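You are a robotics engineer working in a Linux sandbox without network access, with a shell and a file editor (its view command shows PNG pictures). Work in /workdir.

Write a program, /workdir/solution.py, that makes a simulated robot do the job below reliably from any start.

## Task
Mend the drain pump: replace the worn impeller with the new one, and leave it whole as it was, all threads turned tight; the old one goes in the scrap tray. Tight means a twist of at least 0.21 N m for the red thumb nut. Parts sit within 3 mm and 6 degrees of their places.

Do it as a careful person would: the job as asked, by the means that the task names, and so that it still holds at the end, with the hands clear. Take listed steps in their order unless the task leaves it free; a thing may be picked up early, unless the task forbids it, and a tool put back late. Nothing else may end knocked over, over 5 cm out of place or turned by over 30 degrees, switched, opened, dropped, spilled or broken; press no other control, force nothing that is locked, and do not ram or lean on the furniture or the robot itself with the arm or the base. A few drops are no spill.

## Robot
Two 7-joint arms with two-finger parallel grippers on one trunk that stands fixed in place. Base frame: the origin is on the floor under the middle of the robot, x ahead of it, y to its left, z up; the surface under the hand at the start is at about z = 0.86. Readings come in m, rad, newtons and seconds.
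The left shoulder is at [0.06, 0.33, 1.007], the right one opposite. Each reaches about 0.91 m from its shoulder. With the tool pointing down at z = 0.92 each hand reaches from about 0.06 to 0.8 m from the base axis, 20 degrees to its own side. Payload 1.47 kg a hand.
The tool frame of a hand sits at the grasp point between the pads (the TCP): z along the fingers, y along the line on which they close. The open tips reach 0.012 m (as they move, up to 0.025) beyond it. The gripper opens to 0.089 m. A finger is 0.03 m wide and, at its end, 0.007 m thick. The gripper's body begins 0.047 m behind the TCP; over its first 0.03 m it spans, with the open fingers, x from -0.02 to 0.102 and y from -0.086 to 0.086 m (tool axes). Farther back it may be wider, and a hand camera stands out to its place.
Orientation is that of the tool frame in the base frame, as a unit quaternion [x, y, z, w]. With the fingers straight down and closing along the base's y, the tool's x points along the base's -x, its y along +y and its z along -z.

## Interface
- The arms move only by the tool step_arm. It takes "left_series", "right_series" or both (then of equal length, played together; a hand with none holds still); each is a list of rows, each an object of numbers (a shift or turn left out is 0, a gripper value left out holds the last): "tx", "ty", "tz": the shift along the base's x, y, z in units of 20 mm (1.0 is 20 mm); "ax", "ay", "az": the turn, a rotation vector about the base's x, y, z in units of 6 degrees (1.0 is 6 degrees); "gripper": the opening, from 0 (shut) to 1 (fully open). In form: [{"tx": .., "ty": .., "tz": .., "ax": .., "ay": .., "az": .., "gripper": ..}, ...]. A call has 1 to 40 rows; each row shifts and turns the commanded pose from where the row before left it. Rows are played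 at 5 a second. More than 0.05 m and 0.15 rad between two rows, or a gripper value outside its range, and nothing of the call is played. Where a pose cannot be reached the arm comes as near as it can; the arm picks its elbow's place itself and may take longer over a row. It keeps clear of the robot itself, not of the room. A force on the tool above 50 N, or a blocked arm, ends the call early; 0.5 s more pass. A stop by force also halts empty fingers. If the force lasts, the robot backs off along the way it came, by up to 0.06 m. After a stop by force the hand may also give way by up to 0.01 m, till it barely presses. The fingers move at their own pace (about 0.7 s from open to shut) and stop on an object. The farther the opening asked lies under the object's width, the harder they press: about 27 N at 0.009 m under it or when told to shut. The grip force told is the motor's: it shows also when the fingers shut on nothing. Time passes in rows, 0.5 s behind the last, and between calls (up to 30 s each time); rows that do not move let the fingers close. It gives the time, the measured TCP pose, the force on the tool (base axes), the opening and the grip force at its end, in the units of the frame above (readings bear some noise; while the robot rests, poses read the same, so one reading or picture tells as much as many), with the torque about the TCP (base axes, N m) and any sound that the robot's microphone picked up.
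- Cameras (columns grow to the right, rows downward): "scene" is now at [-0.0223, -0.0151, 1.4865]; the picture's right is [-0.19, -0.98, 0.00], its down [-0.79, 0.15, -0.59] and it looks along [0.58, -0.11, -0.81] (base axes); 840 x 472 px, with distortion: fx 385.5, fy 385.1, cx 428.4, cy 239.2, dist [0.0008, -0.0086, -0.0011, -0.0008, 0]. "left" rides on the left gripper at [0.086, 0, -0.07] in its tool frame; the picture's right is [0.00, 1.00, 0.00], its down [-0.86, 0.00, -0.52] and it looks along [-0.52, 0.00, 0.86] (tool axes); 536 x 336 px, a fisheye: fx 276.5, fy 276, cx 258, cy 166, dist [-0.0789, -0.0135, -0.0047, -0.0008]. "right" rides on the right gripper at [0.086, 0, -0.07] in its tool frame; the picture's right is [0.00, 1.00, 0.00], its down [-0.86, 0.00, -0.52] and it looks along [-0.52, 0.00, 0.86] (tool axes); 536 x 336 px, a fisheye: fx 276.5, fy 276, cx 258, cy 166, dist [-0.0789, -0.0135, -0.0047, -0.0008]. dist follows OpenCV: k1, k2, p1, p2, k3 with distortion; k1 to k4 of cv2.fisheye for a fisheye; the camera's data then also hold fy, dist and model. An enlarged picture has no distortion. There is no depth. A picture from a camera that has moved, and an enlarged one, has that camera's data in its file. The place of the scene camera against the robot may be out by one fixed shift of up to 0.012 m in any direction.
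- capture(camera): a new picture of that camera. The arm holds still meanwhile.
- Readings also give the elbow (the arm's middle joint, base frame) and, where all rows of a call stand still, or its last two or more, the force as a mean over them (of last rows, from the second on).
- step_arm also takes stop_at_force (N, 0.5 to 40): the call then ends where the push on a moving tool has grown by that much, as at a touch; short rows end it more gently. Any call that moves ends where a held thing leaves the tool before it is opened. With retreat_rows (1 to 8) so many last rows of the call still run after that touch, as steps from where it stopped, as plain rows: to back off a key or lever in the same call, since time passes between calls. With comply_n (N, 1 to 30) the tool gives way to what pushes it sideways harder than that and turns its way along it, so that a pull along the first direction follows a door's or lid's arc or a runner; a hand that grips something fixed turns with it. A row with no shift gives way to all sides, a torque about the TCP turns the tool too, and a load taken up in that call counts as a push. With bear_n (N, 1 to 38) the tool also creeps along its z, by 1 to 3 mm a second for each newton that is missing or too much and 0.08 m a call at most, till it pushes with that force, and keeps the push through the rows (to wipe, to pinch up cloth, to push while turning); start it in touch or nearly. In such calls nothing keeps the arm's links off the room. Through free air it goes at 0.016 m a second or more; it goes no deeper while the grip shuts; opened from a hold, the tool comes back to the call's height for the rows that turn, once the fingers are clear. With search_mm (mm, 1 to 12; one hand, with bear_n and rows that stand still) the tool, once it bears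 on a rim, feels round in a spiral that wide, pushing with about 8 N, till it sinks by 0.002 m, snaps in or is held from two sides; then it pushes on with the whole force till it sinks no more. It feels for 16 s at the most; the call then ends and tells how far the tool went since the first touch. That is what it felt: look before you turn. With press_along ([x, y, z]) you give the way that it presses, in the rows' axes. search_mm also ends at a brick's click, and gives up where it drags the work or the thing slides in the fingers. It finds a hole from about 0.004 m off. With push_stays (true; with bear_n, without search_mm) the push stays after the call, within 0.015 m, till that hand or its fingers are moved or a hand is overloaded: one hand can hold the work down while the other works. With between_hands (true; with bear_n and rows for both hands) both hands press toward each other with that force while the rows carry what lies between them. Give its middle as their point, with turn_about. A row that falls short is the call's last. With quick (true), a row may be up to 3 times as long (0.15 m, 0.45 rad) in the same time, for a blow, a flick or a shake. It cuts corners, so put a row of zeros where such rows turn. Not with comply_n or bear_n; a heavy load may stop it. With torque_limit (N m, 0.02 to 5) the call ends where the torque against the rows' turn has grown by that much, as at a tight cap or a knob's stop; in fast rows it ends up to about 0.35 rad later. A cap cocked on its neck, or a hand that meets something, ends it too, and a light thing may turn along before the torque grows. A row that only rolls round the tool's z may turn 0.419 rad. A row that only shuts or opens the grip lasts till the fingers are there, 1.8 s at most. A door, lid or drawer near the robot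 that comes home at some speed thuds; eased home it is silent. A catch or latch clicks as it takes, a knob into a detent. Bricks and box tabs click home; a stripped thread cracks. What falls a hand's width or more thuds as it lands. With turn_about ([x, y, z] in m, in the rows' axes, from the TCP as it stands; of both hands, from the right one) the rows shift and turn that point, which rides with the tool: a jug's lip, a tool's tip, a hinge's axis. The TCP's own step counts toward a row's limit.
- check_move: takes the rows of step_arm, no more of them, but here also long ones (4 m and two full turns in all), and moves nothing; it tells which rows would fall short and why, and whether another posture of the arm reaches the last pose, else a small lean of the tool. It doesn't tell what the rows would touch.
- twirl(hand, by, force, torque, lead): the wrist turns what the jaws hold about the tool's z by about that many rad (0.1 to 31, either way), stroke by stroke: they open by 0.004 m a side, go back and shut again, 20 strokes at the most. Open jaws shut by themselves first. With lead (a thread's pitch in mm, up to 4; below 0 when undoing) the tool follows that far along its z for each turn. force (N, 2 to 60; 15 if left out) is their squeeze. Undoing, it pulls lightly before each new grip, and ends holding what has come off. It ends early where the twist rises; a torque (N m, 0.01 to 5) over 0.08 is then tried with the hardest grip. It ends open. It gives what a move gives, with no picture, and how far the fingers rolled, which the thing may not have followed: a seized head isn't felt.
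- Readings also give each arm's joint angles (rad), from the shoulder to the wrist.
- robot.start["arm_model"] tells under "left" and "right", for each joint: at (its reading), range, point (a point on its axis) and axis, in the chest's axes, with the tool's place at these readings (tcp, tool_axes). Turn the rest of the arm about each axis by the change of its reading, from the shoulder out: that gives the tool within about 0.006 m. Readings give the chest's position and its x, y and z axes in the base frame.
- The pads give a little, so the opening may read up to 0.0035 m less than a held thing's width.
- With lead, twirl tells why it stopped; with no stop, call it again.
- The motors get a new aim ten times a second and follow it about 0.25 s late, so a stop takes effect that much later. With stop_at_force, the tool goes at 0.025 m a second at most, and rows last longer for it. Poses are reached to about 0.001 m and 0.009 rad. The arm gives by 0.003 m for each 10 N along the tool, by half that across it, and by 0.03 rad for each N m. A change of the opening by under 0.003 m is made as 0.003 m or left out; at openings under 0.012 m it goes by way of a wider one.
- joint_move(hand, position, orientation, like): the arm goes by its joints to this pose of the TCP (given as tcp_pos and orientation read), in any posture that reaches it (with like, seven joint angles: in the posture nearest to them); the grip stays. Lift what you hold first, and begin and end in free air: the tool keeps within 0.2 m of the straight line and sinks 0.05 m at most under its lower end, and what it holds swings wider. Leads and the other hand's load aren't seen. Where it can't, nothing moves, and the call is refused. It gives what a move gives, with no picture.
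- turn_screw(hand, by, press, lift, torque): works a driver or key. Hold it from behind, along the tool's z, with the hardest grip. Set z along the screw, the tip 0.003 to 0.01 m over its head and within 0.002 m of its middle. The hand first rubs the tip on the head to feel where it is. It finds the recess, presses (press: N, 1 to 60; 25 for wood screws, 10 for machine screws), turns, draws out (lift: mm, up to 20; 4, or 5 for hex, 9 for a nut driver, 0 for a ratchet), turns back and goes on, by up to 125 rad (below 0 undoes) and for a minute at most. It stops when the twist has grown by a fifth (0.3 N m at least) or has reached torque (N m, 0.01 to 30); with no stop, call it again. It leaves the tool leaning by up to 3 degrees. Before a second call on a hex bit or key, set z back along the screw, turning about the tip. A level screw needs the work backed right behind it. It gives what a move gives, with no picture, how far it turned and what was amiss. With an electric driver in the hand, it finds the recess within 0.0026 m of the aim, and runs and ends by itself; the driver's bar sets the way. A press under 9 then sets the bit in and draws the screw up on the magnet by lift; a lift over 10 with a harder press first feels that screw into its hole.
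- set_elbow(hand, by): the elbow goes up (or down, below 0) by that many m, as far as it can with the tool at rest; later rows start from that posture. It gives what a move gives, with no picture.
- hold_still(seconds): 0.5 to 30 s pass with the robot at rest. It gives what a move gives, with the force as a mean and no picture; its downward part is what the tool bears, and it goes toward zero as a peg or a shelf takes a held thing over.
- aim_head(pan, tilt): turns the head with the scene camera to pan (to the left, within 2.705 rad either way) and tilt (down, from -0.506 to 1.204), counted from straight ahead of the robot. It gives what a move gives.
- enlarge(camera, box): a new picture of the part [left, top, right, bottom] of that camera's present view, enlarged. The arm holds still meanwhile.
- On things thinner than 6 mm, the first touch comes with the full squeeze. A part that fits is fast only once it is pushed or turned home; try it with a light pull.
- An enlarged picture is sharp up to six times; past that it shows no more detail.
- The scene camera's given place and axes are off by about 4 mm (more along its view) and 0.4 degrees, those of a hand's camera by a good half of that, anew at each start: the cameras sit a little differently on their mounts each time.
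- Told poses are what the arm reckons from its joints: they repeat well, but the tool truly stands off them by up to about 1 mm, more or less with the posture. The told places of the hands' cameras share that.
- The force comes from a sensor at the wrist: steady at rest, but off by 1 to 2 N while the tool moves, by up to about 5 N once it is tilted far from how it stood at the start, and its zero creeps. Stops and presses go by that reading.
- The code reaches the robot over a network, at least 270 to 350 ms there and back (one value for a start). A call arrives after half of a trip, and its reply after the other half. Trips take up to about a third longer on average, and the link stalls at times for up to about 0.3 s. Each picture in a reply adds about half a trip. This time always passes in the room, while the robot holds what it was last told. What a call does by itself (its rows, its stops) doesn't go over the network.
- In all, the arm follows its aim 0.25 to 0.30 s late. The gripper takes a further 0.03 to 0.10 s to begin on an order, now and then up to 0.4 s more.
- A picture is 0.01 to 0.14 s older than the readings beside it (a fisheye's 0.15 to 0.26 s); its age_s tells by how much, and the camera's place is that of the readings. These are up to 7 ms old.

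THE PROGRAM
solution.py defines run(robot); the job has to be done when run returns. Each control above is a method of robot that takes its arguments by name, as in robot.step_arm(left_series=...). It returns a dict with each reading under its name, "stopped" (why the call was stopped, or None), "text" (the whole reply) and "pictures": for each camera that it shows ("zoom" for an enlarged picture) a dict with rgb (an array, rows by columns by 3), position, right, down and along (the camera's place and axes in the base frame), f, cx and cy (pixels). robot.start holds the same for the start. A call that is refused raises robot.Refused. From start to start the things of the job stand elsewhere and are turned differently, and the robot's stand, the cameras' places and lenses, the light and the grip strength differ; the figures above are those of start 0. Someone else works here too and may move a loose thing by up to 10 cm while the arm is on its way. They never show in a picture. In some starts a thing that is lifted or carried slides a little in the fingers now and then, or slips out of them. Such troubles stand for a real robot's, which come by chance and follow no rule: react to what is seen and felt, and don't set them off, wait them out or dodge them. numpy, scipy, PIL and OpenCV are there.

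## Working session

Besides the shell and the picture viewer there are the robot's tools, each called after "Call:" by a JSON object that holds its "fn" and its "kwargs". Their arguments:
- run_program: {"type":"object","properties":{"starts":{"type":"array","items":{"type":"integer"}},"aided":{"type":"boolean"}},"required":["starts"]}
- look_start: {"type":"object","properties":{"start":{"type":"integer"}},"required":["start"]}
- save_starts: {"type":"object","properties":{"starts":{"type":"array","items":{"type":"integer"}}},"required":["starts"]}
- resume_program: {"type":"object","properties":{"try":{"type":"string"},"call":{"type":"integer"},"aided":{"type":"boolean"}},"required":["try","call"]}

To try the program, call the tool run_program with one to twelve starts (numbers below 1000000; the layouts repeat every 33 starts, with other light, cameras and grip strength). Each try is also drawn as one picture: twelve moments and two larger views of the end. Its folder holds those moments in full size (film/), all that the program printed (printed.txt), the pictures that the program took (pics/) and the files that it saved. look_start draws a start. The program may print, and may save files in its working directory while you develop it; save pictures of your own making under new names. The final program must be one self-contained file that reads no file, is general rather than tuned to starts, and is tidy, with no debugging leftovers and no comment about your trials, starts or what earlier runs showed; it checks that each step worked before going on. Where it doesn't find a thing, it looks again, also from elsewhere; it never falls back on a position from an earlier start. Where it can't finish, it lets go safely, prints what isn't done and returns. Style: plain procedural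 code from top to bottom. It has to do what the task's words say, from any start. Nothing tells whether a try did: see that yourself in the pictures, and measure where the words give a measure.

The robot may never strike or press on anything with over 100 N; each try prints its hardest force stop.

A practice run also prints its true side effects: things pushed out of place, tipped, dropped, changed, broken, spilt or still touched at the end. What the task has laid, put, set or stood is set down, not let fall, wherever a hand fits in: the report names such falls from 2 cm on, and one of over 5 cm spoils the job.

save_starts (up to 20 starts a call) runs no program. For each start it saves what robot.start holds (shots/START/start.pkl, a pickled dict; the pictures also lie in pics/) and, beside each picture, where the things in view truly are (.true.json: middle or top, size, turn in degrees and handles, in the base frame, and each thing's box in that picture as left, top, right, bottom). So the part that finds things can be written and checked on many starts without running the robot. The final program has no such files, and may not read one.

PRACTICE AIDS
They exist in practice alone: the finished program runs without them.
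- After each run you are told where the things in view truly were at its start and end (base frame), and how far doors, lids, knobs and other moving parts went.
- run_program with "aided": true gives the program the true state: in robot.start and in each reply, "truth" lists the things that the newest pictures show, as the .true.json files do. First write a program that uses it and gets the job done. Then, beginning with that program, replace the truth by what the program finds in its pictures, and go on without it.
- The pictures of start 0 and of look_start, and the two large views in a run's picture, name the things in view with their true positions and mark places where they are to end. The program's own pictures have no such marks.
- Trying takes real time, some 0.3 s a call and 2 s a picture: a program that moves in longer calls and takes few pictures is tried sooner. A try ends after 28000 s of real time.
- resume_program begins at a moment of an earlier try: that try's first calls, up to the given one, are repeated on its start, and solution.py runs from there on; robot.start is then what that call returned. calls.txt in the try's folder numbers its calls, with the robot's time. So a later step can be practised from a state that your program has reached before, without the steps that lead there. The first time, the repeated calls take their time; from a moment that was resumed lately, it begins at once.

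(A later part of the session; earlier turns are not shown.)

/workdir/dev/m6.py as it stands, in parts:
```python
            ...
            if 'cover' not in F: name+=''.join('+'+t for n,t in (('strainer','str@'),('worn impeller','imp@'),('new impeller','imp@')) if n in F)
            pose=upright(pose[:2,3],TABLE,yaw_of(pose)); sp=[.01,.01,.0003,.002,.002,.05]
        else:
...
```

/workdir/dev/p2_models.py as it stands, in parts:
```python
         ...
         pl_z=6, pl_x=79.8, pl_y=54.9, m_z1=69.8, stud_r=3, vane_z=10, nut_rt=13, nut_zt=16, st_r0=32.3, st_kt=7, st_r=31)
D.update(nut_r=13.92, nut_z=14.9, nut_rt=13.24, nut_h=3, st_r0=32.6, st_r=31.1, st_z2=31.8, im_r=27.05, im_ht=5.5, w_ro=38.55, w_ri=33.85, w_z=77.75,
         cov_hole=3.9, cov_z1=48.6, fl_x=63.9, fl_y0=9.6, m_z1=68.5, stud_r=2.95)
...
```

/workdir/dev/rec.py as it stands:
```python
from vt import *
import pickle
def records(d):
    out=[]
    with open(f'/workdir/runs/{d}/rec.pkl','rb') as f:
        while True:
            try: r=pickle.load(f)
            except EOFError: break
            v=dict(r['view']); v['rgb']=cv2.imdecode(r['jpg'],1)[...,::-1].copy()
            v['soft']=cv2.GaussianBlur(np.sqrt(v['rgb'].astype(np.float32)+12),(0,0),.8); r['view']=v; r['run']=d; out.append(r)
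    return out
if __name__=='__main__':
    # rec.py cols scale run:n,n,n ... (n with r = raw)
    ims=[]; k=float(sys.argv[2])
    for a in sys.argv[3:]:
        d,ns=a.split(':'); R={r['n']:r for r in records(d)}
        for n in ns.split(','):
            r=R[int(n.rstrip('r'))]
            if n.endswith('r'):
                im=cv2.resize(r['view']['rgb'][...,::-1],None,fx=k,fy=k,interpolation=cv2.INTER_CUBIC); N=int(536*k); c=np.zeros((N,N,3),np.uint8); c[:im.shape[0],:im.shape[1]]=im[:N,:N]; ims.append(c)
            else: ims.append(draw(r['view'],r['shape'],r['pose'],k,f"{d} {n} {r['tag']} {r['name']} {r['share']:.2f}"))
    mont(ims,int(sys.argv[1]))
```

View /workdir/tmp/a.png

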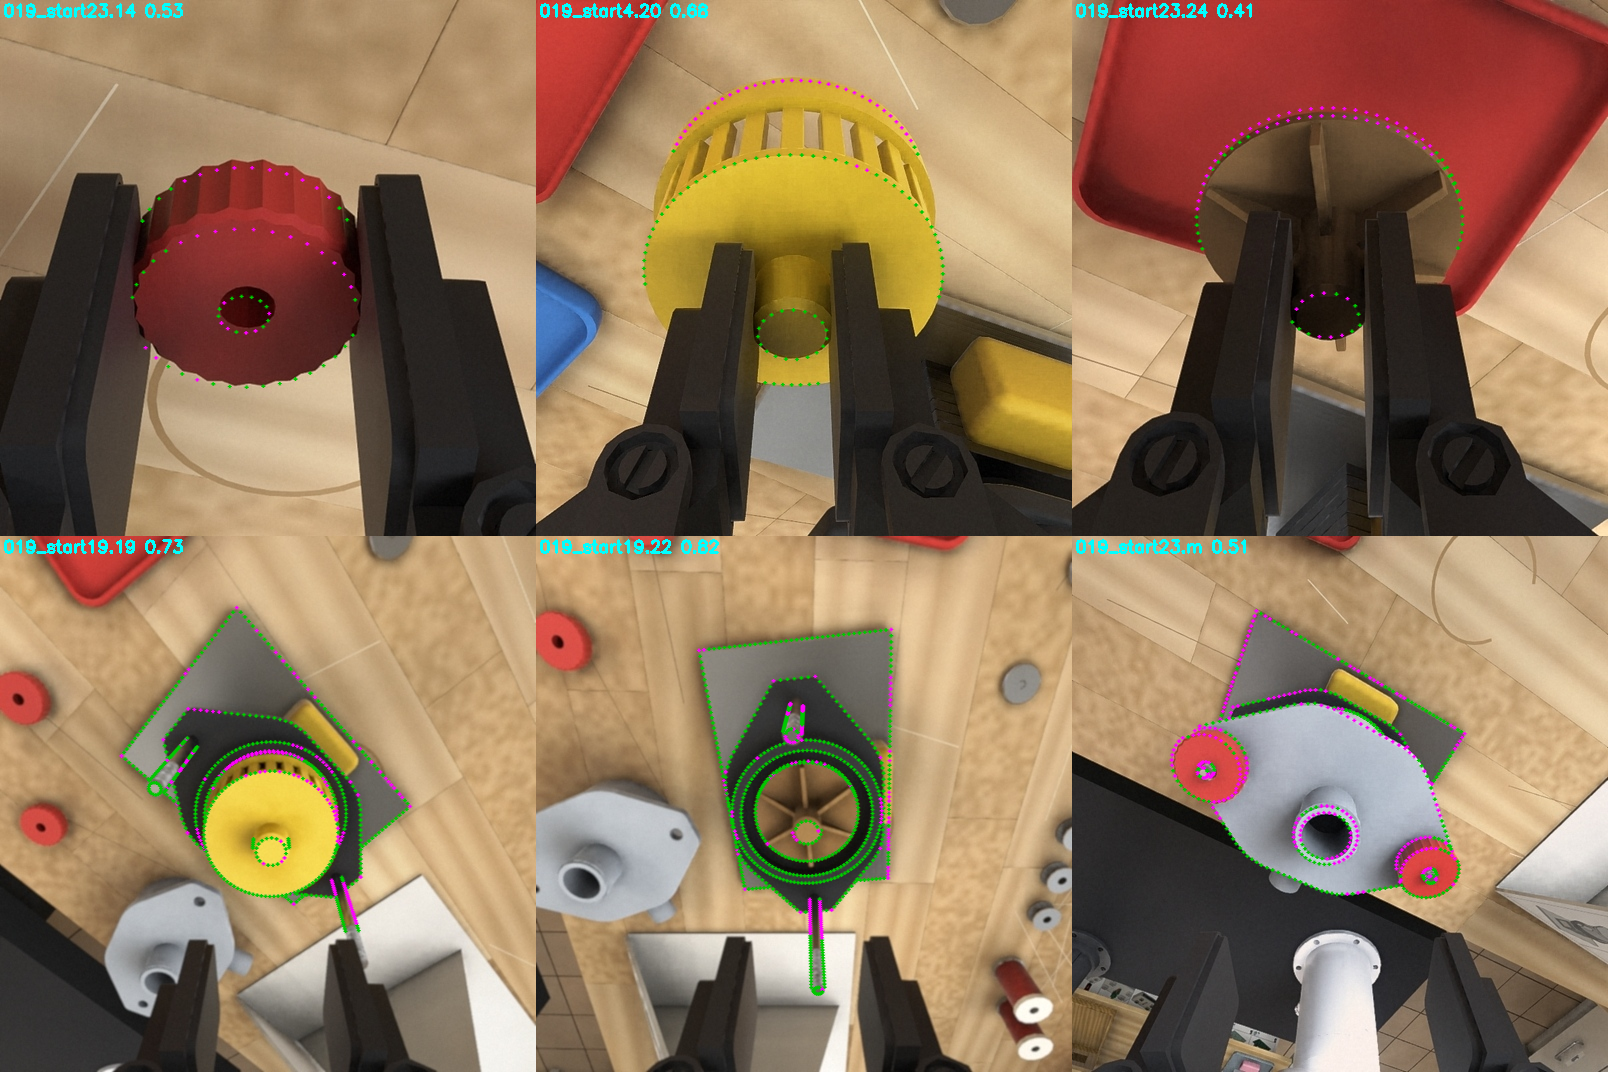

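```bash
cd /workdir/dev && grep -h "^mount" ../runs/019_start*/log.txt; python rec.py 3 1 019_start23:5,6,7,8,9,14
```

```text
mount [-2.68  0.19 -0.97 -2.11 -0.47  4.18] [ 0.3612 -0.2032  0.86  ] [ 0.0005 -0.0002] 0.8878260869565218
mount [-0.13 -3.83 -1.05 -0.89  0.2   1.69] [ 0.3841 -0.0206  0.86  ] [ 0.0015 -0.0022] 0.8773666092943201
mount [-1.03 -1.15 -0.65  3.58 -0.07  4.01] [ 0.5484 -0.0651  0.86  ] [ 0.0002 -0.0001] 0.8010540184453228
mount [ 0.16 -1.93  2.78  1.05  8.77 -6.9 ] [ 0.5458 -0.0787  0.86  ] [0.0006 0.0011] 0.893569844789357
mount [ 2.74 -2.58  3.98  7.16  1.93 -4.85] [ 0.348  -0.1639  0.86  ] [ 0.0002 -0.0066] 0.7677304964539007
mount [ 1.04 -1.08  4.43 -0.94  2.08 -3.48] [ 0.3215 -0.0668  0.86  ] [-0.0011 -0.0001] 0.8761140819964349
mount [-1.24 -0.06  4.13 -0.09  5.65  0.96] [ 0.4111 -0.2402  0.86  ] [0.0012 0.0006] 0.921825576140985
mount [ 2.26 -1.42  3.88  3.02 -0.81 -0.91] [ 0.3855 -0.1789  0.86  ] [-0.      0.0003] 0.910856134157105
```

View /workdir/tmp/a.png

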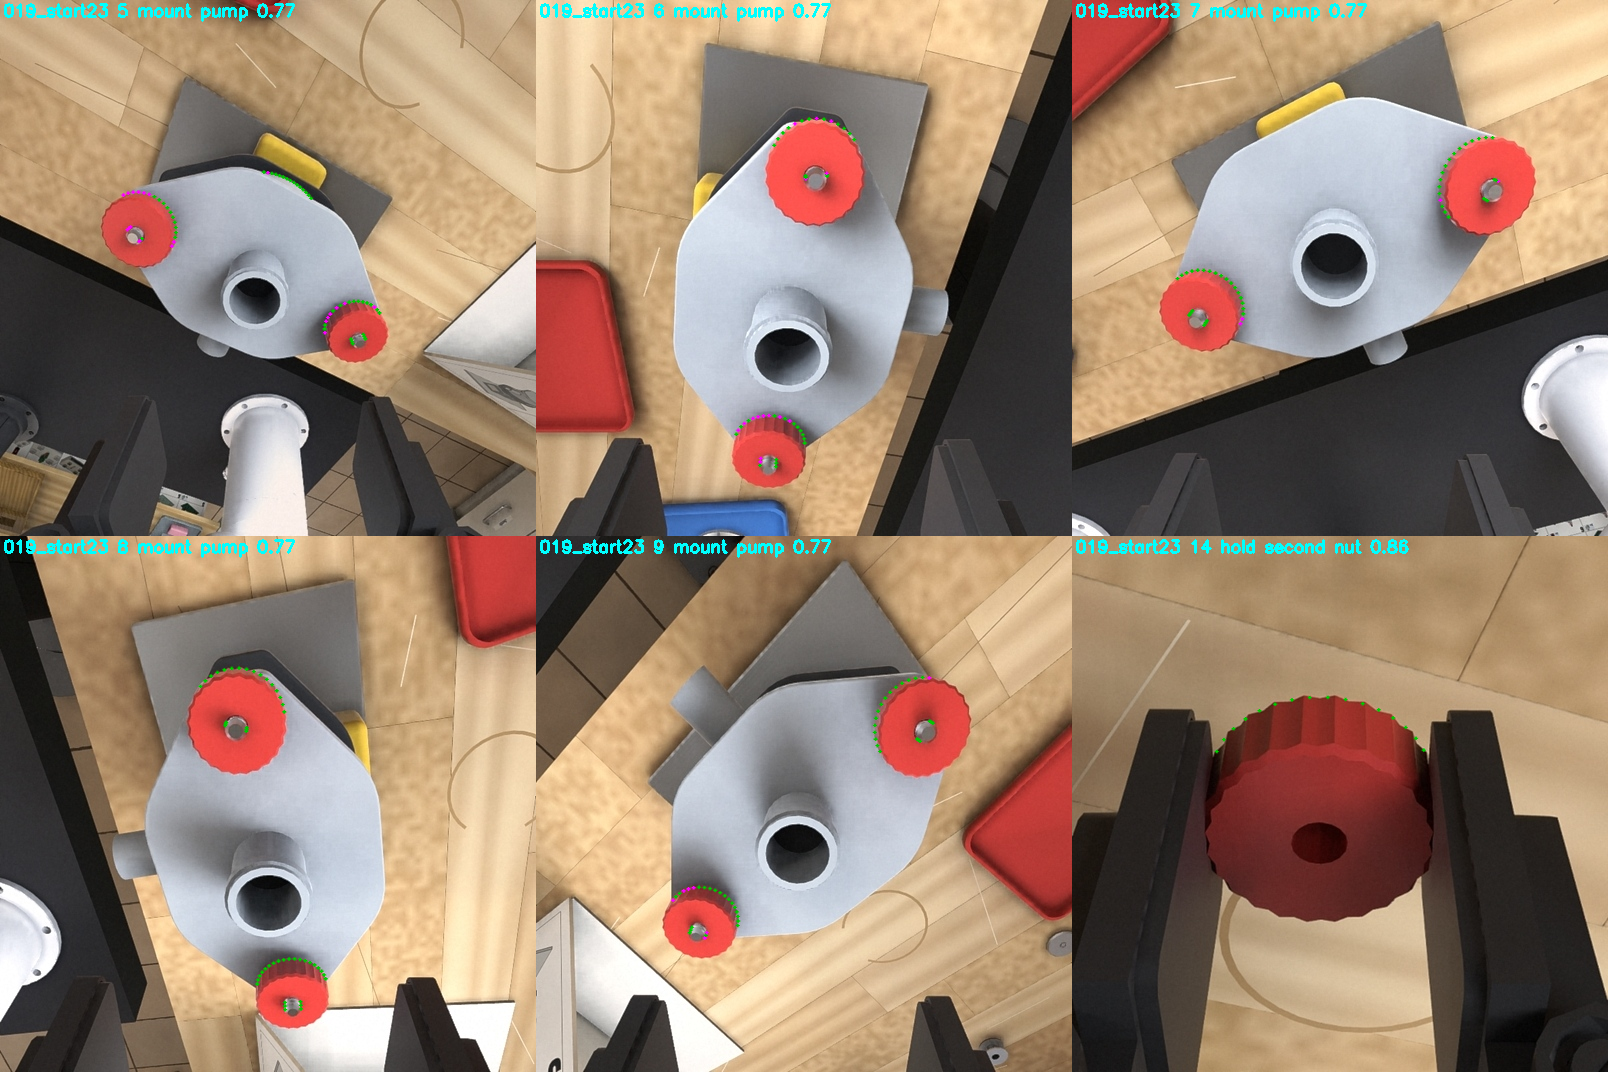

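```bash
cd /workdir/dev && sed -i 's/st_r0=32.6/st_r0=33.4/' p2_models.py && sed -i "s/pose=upright(pose\[:2,3\],TABLE,yaw_of(pose)); sp=\[.01,.01,.0003,.002,.002,.05\]/sp=[.01,.01,.0003,.005,.005,.05]/" m6.py && python m6.py 019_start0,019_start4,019_start19,019_start23,019_start25,019_start30,019_start1,019_start2 nut_r,nut_z,nut_z0,nut_rt,nut_h,st_r0,st_r,st_z2,st_k,st_kt,im_r,im_z,im_h,im_hz,im_ht,w_ro,w_ri,w_z,cov_hole,cov_r,cov_z1,in_ro,in_ri,fl_x,fl_y,fl_y0,fl_y1,m_z1,stud_t,stud_r,pl_x,pl_y nut,strainer,impeller,motor+str@+imp@,motor+imp@,motor+cov@+nutB@+nutA@
```

```text
109
0.0015 mad 0.16297305022816028 share 0.781873526457955
0.001 mad 0.14070396462396617 share 0.8677553896695899
0.0008 mad 0.13228432125583603 share 0.8761318223658348
0.0006 mad 0.12962287505337922 share 0.8813923922149018
{'nut_r': (13.93, 0.01), 'nut_z': (14.87, 0.04), 'nut_z0': (5.86, 0.05), 'nut_rt': (13.24, 0.02), 'nut_h': (2.97, 0.02), 'st_r0': (33.42, 0.06), 'st_r': (31.12, 0.03), 'st_z2': (31.82, 0.08), 'st_k': (8.06, 0.07), 'st_kt': (6.5, 0.05), 'im_r': (27.09, 0.02), 'im_z': (2.94, 0.09), 'im_h': (6.92, 0.1), 'im_hz': (24.53, 0.2), 'im_ht': (5.46, 0.06), 'w_ro': (38.58, 0.02), 'w_ri': (33.85, 0.02), 'w_z': (77.8, 0.06), 'cov_hole': (3.96, 0.03), 'cov_r': (38.66, 0.02), 'cov_z1': (48.57, 0.03), 'in_ro': (12.98, 0.01), 'in_ri': (10.25, 0.01), 'fl_x': (63.88, 0.03), 'fl_y': (40.88, 0.01), 'fl_y0': (9.91, 0.03), 'fl_y1': (35.2, 0.02), 'm_z1': (68.41, 0.07), 'stud_t': (1.95, 0.01), 'stud_r': (2.94, 0.01), 'pl_x': (79.86, 0.02), 'pl_y': (54.89, 0.02)}
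motor+cov@+nutB@+nutA@ 0.87 0.55
nut 0.95 0.44
motor+cov@+nutA@ 0.88 0.76
motor+cov@ 0.85 0.76
cover 0.89 0.86
motor+str@+imp@ 0.79 0.73
strainer 0.96 0.91
motor+imp@ 0.87 0.82
impeller 0.87 0.47
```

View /workdir/tmp/a.png

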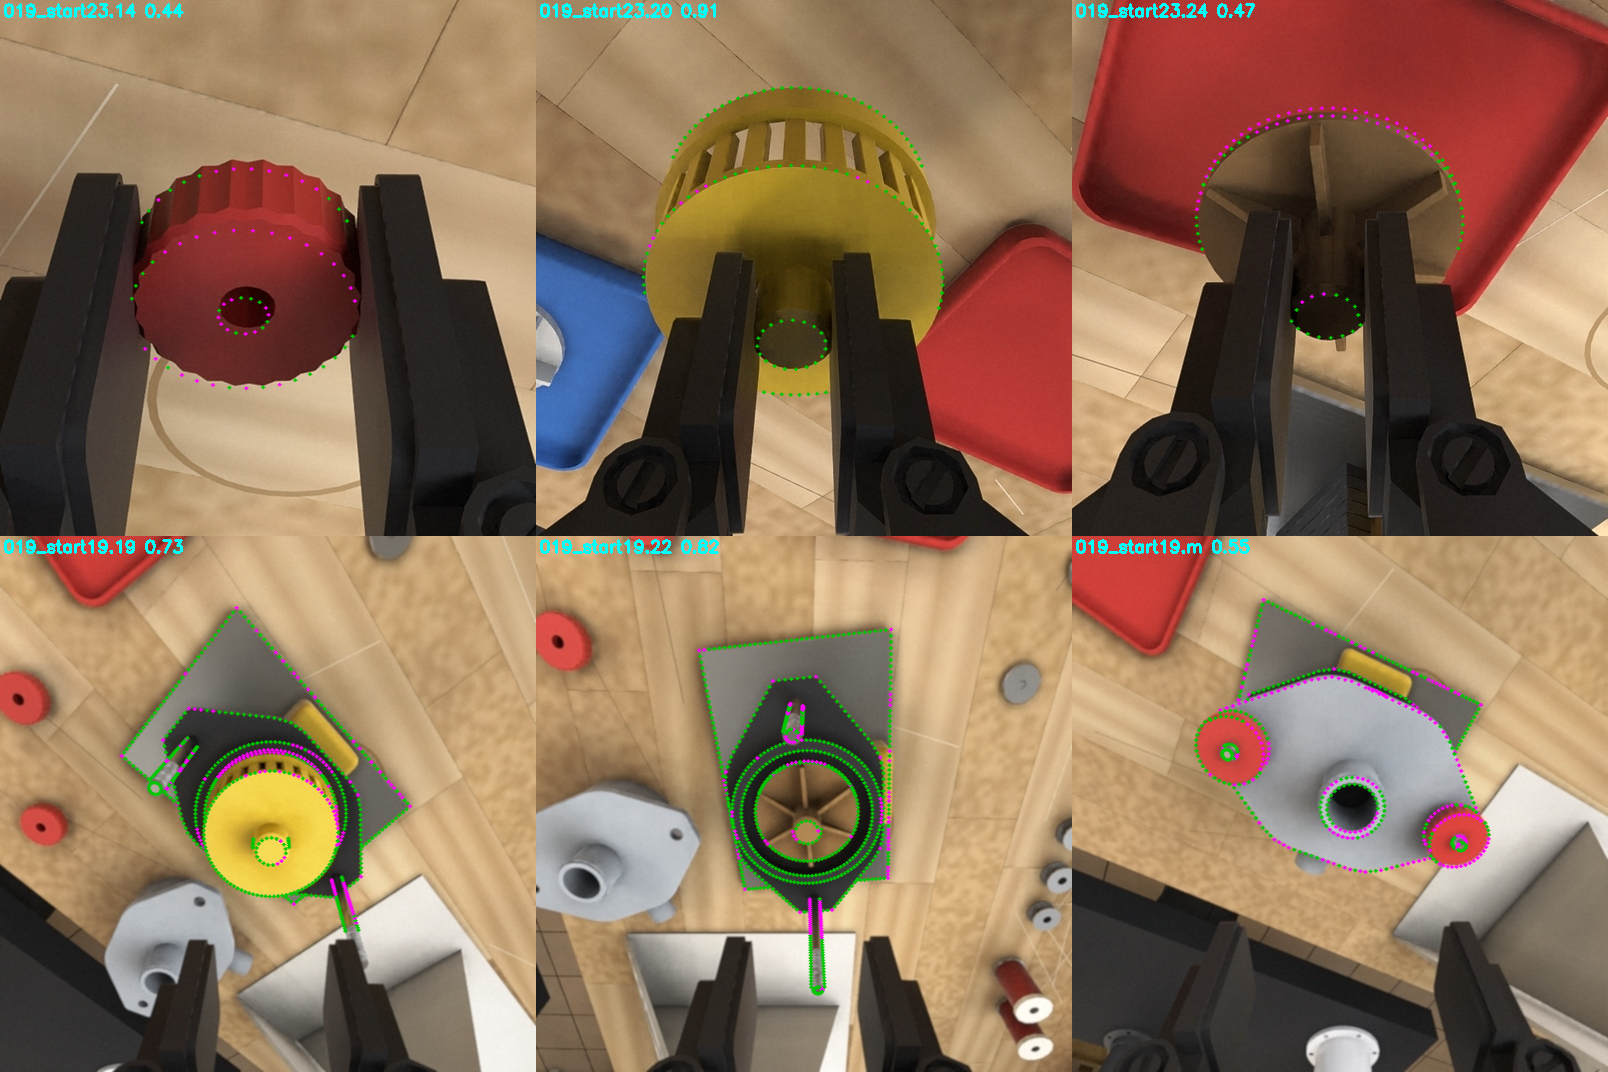

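```bash
cd /workdir; ls; ls dev; wc -l dev/p*.py; cat dev/build.py; cat dev/p1*.py dev/p2*.py
```

```text
dev
pics
runs
shots
solution.py
start0
tmp
base.py
build.py
cal0.py
debug.py
dims.py
e1.py
e2.py
m2.py
m3.py
m4.py
m5.py
m6.py
maps.py
meas.py
p1_geo.py
p2_models.py
p3_fit.py
p4_search.py
p5_motion.py
p6_space.py
p7_look.py
p8_job.py
rec.py
vt.py
   97 dev/p1_geo.py
  120 dev/p2_models.py
  141 dev/p3_fit.py
   94 dev/p4_search.py
  163 dev/p5_motion.py
  110 dev/p6_space.py
  195 dev/p7_look.py
  377 dev/p8_job.py
 1297 total
"""build.py [final] [stop=N] [state=path]"""
import sys, re, glob, pickle, zlib, base64
args = dict(a.split('=') if '=' in a else (a, 1) for a in sys.argv[1:])
src = ''.join(open(f).read() for f in sorted(glob.glob('/workdir/dev/p[0-9]_*.py')))
lines = src.split('\n')
if 'final' in args:
    lines = [l.replace('#F ', '') for l in lines if not l.endswith('#D')]
    out = '\n'.join(lines)
else:
    out = '\n'.join(l for l in lines if not l.strip().startswith('#F ')) + open('/workdir/dev/debug.py').read()
    out += f"\nSTOP_AFTER = {args.get('stop', 99)}\nSTATE = None\n"
    if 'state' in args:
        raw = open(args['state'], 'rb').read()
        print('resume at call', pickle.loads(raw)['calls'])
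        out += f"import zlib, base64\nSTATE = zlib.decompress(base64.b64decode({base64.b64encode(zlib.compress(raw))!r}))\n"
    if 'extra' in args:
        out += open(args['extra']).read()
open('/workdir/solution.py', 'w').write(out)
compile(out, 'solution.py', 'exec'); print(len(out.split('\n')), 'lines')
import math

import cv2
import numpy as np
from scipy import ndimage
from scipy.optimize import least_squares
from scipy.spatial.transform import Rotation

TABLE = 0.86
TALL = TABLE + 0.27      # how high unknown large things are taken to stand
TRAVEL = TABLE + 0.23    # the TCP's height for crossing the worktop
HIGH = TABLE + 0.34      # the TCP's height for passing over tall things
SHOULDER = {'left': np.array([0.06, 0.33, 1.007]), 'right': np.array([0.06, -0.33, 1.007])}
ASIDE = {'left': (0.28, 0.5), 'right': (0.28, -0.52)}
PITCH = 0.001
THREAD = 0.006           # how far over its seat a nut leaves the thread
TIGHT = 0.3              # N m, with a margin over the 0.21 asked for
GOOD_FIT = 0.55          # the share of a shape's edges that a picture has to show
CELL = 0.004
GRID = np.stack(np.meshgrid(np.arange(0.1, 0.9, CELL), np.arange(-0.7, 0.7, CELL), [TABLE], indexing='ij'), -1)[:, :, 0]


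# ---------------------------------------------------------------- geometry

def frame(position, turn=(0, 0, 0)):
    """A 4 x 4 pose from a position and a rotation vector."""
    pose = np.eye(4)
    pose[:3, :3] = Rotation.from_rotvec(turn).as_matrix()
    pose[:3, 3] = position
    return pose


def upright(xy, z, yaw=0.0):
    return frame([xy[0], xy[1], z], [0, 0, yaw])


def apply(pose, points):
    return np.asarray(points, float) @ pose[:3, :3].T + pose[:3, 3]


def wrap(angle, period=2 * math.pi):
    return (angle + period / 2) % period - period / 2


def heading(angle):
    return np.array([math.cos(angle), math.sin(angle)])


def yaw_of(pose):
    return math.atan2(pose[1, 0], pose[0, 0])


def tilt_of(pose):
    return math.acos(min(1.0, abs(pose[2, 2])))


def project(view, points):
    """Pixels of base-frame points in a picture."""
    local = (np.asarray(points, float) - view['pose'][:3, 3]) @ view['pose'][:3, :3]
    x, y, z = local[..., 0], local[..., 1], np.maximum(local[..., 2], 1e-3)
    k = view.get('dist')
    if view.get('model') == 'fisheye':
        r = np.hypot(x, y) + 1e-12
        t = np.arctan2(r, local[..., 2])
        scale = t * (1 + k[0] * t ** 2 + k[1] * t ** 4 + k[2] * t ** 6 + k[3] * t ** 8) / r
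    elif k is not None:
        r2 = np.minimum((x * x + y * y) / (z * z), 2.5)
        scale = (1 + k[0] * r2 + k[1] * r2 ** 2) / z
    else:
        scale = 1 / z
    return np.stack([view['f'] * x * scale + view['cx'],
                     view.get('fy', view['f']) * y * scale + view['cy']], -1)


def sample(image, pixels):
    pixels = np.asarray(pixels, np.float32)
    flat = pixels.reshape(-1, 2)
    spare = -len(flat) % 1024
    grid = np.concatenate([flat, np.zeros((spare, 2), np.float32)]).reshape(-1, 1024, 2)
    values = cv2.remap(image, grid, None, cv2.INTER_LINEAR, borderMode=cv2.BORDER_REPLICATE)
    return values.reshape(-1, *image.shape[2:])[:len(flat)].reshape(*pixels.shape[:-1], *image.shape[2:])


def in_picture(view, pixels, margin=3):
    rows, columns = view['rgb'].shape[:2]
    return ((pixels > margin) & (pixels < [columns - margin, rows - margin])).all(-1)


def make_view(picture):
    """A picture with its camera's pose and a smoothed copy that lifts the shadows."""
    view = dict(picture)
    axes = np.array([picture['right'], picture['down'], picture['along']], float).T
    view['pose'] = frame(picture['position'], Rotation.from_matrix(axes).as_rotvec())
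    view['told'] = view['pose']
    view['soft'] = cv2.GaussianBlur(np.sqrt(picture['rgb'].astype(np.float32) + 12), (0, 0), 0.8)
    view['blockers'] = []
    return view


# ---------------------------------------------------------------- shapes of the parts
# A shape is a list of upright convex prisms. Figures are in mm, from the middle of its foot.

def circle(radius, x=0.0):
    angles = np.linspace(0, 2 * math.pi, max(16, int(3 * radius)), endpoint=False)
    return np.stack([x + radius * np.cos(angles), radius * np.sin(angles)], 1)


def polygon(corners, spacing=3.0):
    corners = np.array(corners, float)
    pieces = []
    for a, b in zip(corners, np.roll(corners, -1, 0)):
        count = max(1, round(np.linalg.norm(b - a) / spacing))
        pieces.append(a + np.outer(np.arange(count) / count, b - a))
    return np.concatenate(pieces)


def mirrored(quarter):
    """The outline that has these corners in each of its four quarters."""
    half = list(quarter) + [(-x, y) for x, y in reversed(quarter)]
    return polygon(half + [(-x, -y) for x, y in half])


def box(x0, x1, y0, y1):
    return np.array([(x1, y0), (x1, y1), (x0, y1), (x0, y0)], float)


def prism(outline, low, top, edges, solid=True):
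    return dict(outline=outline / 1000, low=low / 1000, top=top / 1000, edges=edges, solid=solid)


def rim(outline, z, edges='near far'):
    return prism(outline, z, z, edges, False)


def raised(shape, z, x=0.0):
    return [dict(p, outline=p['outline'] + [x, 0], low=p['low'] + z, top=p['top'] + z) for p in shape]


def vane(angle):
    c, s = heading(angle)
    return polygon(box(9, 25, -D['vane_w'], D['vane_w']), 2.0) @ np.array([[c, s], [-s, c]])


D = dict(fl_x=64, fl_y0=9, fl_x1=32, fl_y1=35, fl_y=40.6, vane_w=1., vane_z=12, nut_r=13.9, nut_h=3.1, nut_z=15, nut_z0=3,
         cov_r=38.5, cov_z0=44, cov_z1=49, cov_hole=3.6, in_r=12.5, in_z=71, in_ro=12.6, in_ri=10.4, in_top=76,
         st_r0=33.5, st_z0=6, st_r=30.7, st_z1=32, st_z2=34, st_k=8, st_kz=44.5, st_kt=6.5, st_top=46,
         im_r=27, im_z=3, im_h=7, im_hz=24.5, im_ht=5.7, im_top=26,
         pl_x=80, pl_y=55, pl_z=5, m_z0=64, m_z1=70, w_ro=38.5, w_ri=34, w_z=78, sh_r=3, sh_t=2, sh_z=85, stud_r=2.9, stud_t=2, stud_z=148, stud=53)

D.update(fl_x=63.6, fl_y0=10.2, fl_x1=32.2, fl_y1=35.2, fl_y=40.9, nut_r=13.95, nut_z=15, nut_z0=5.8, cov_r=38.7, cov_z1=48.7, in_ro=12.97, in_ri=10.26,
         pl_z=6, pl_x=79.8, pl_y=54.9, m_z1=69.8, stud_r=3, vane_z=10, nut_rt=13, nut_zt=16, st_r0=32.3, st_kt=7, st_r=31)
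D.update(nut_r=13.92, nut_z=14.9, nut_rt=13.24, nut_h=3, st_r0=33.4, st_r=31.1, st_z2=31.8, im_r=27.05, im_ht=5.5, w_ro=38.55, w_ri=33.85, w_z=77.75,
         cov_hole=3.9, cov_z1=48.6, fl_x=63.9, fl_y0=9.6, m_z1=68.5, stud_r=2.95)


def shapes():
    FLANGE = mirrored([(D['fl_x'], D['fl_y0']), (D['fl_x1'], D['fl_y1']), (25, D['fl_y'] - 1.6), (17, D['fl_y'])])
    NUT = [prism(circle(D['nut_r']), D['nut_z0'], D['nut_z'], 'far foot'), rim(circle(D['nut_rt']), D['nut_zt'], 'near'), rim(circle(D['nut_h']), D['nut_zt'])]
    COVER = [prism(circle(D['cov_r']), 0, D['cov_z0'], 'foot'), prism(box(-11, 11, -61, -30), 12, 34, ''),
             prism(FLANGE, D['cov_z0'], D['cov_z1'], 'near far'), rim(circle(D['cov_hole'], D['stud']), D['cov_z1']), rim(circle(D['cov_hole'], -D['stud']), D['cov_z1']),
             prism(circle(D['in_r']), D['cov_z1'], D['in_top'], ''), rim(circle(D['in_ro']), D['in_top']), rim(circle(D['in_ri']), D['in_top'])]
    STRAINER = [prism(circle(D['st_r0']), 0, D['st_z0'], 'foot'), prism(circle(D['st_r']), D['st_z0'], D['st_z2'], 'near far'),
                prism(circle(D['st_k']), D['st_z2'], D['st_kz'], 'sides'), rim(circle(D['st_kt']), D['st_top'])]
    IMPELLER = [prism(circle(D['im_r']), 0, D['im_z'], 'near far foot'), prism(circle(D['im_h']), D['im_z'], D['im_hz'], 'far'), rim(circle(D['im_ht']), D['im_top'], 'near')]
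    VANES = [rim(vane(k * math.pi / 3), D['vane_z']) for k in range(6)]
    MOTOR = [prism(mirrored([(D['pl_x'], D['pl_y'])]), 0, D['pl_z'], 'near far'), prism(box(-22, 22, -24, 48), 5, 45, ''),
             prism(FLANGE, D['m_z0'], D['m_z1'], 'near far'), rim(circle(D['w_ro']), D['w_z']), rim(circle(D['w_ri']), D['w_z']),
             rim(circle(D['sh_t']), D['sh_z']),
             prism(circle(D['stud_r'], D['stud']), 70, D['stud_z'] - 1, 'sides'), rim(circle(D['stud_t'], D['stud']), D['stud_z']),
             prism(circle(D['stud_r'], -D['stud']), 70, D['stud_z'] - 1, 'sides'), rim(circle(D['stud_t'], -D['stud']), D['stud_z'])]
    return dict(nut=NUT, cover=COVER, strainer=STRAINER, impeller=IMPELLER, vanes=VANES, motor=MOTOR)


def fingers(gap):
    """The two fingers in the tool frame, a little oversize."""
    shape = []
    for side in (1, -1):
        for thick, low, top in ((9, -25, 26), (17, -25, 12), (45, -60, -12)):
            near, far = side * (gap * 500 - 0.8), side * (gap * 500 + thick)
            shape.append(prism(box(-16, 16, min(near, far), max(near, far)), low, top, ''))
    return shape


_S = shapes()
NUT, COVER, STRAINER, IMPELLER, VANES, MOTOR = (_S[k] for k in 'nut cover strainer impeller vanes motor'.split())
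TRAY = [rim(mirrored([(60, 42), (57.5, 47.5), (52, 50)]), 12)]
STUD = 0.053


def ring(radius, z, x=0.0):
    return [(x + radius * math.cos(a), radius * math.sin(a), z) for a in np.arange(8) * math.pi / 4 + 0.3]


# period: the turn after which a part looks the same, 0 if it is round. hold: the TCP's height over its foot.
# seat: its foot's place in the pump. entry: the height over the seat at which it is clear of the pump.
NUT_FACTS = dict(shape=NUT, colour='red', probes=ring(8, 15), period=0, radius=0.014, height=0.016,
                 hold=0.029, width=0.028, opening=0.038, entry=0.022)
IMPELLER_FACTS = dict(shape=IMPELLER, probes=ring(20, 4), period=0, radius=0.027, height=0.026,
                      hold=0.04, width=0.014, opening=0.032, entry=0.016, seat=(0, 0, 0.07),
                      side=0.75 * math.pi)
PARTS = {
    'first nut': dict(NUT_FACTS, seat=(-STUD, 0, 0.127)),
    'second nut': dict(NUT_FACTS, seat=(STUD, 0, 0.127)),
    'cover': dict(shape=COVER, colour='grey', probes=ring(30, 49), period=math.pi, radius=0.065, height=0.076,
                  hold=0.08, width=0.026, opening=0.044, entry=0.027, seat=(0, 0, 0.078), side=math.pi / 2,
                  mark=('grey', [(x, y, 35) for x in (-4, 4) for y in (-50, -56)])),
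    'strainer': dict(shape=STRAINER, colour='yellow', probes=ring(22, 34), period=0, radius=0.034, height=0.046,
                     hold=0.06, width=0.016, opening=0.032, entry=0.027, seat=(0, 0, 0.07), side=0.75 * math.pi),
    'worn impeller': dict(IMPELLER_FACTS, colour='tan'),
    'new impeller': dict(IMPELLER_FACTS, colour='grey', shape=IMPELLER + VANES, period=math.pi / 3),
    'tray': dict(shape=TRAY, colour='red', period=math.pi, radius=0.075, height=0.012,
                 probes=[(x, y, 6) for x in (-48, -24, 0, 24, 48) for y in (-38, -12, 12, 38)]),
    'pump': dict(shape=MOTOR, colour='grey', period=math.pi, radius=0.07, height=0.148,
                 probes=[(x, y, 70) for x in (-42, 42) for y in (-20, 0, 20)] + [(x, y, 6) for x in (-65, 65) for y in (-40, 40)],
                 mark=('yellow', [(x, 49, z) for x in (-10, 0, 10) for z in (24, 32)])),
}
NUTS = ('first nut', 'second nut')
```

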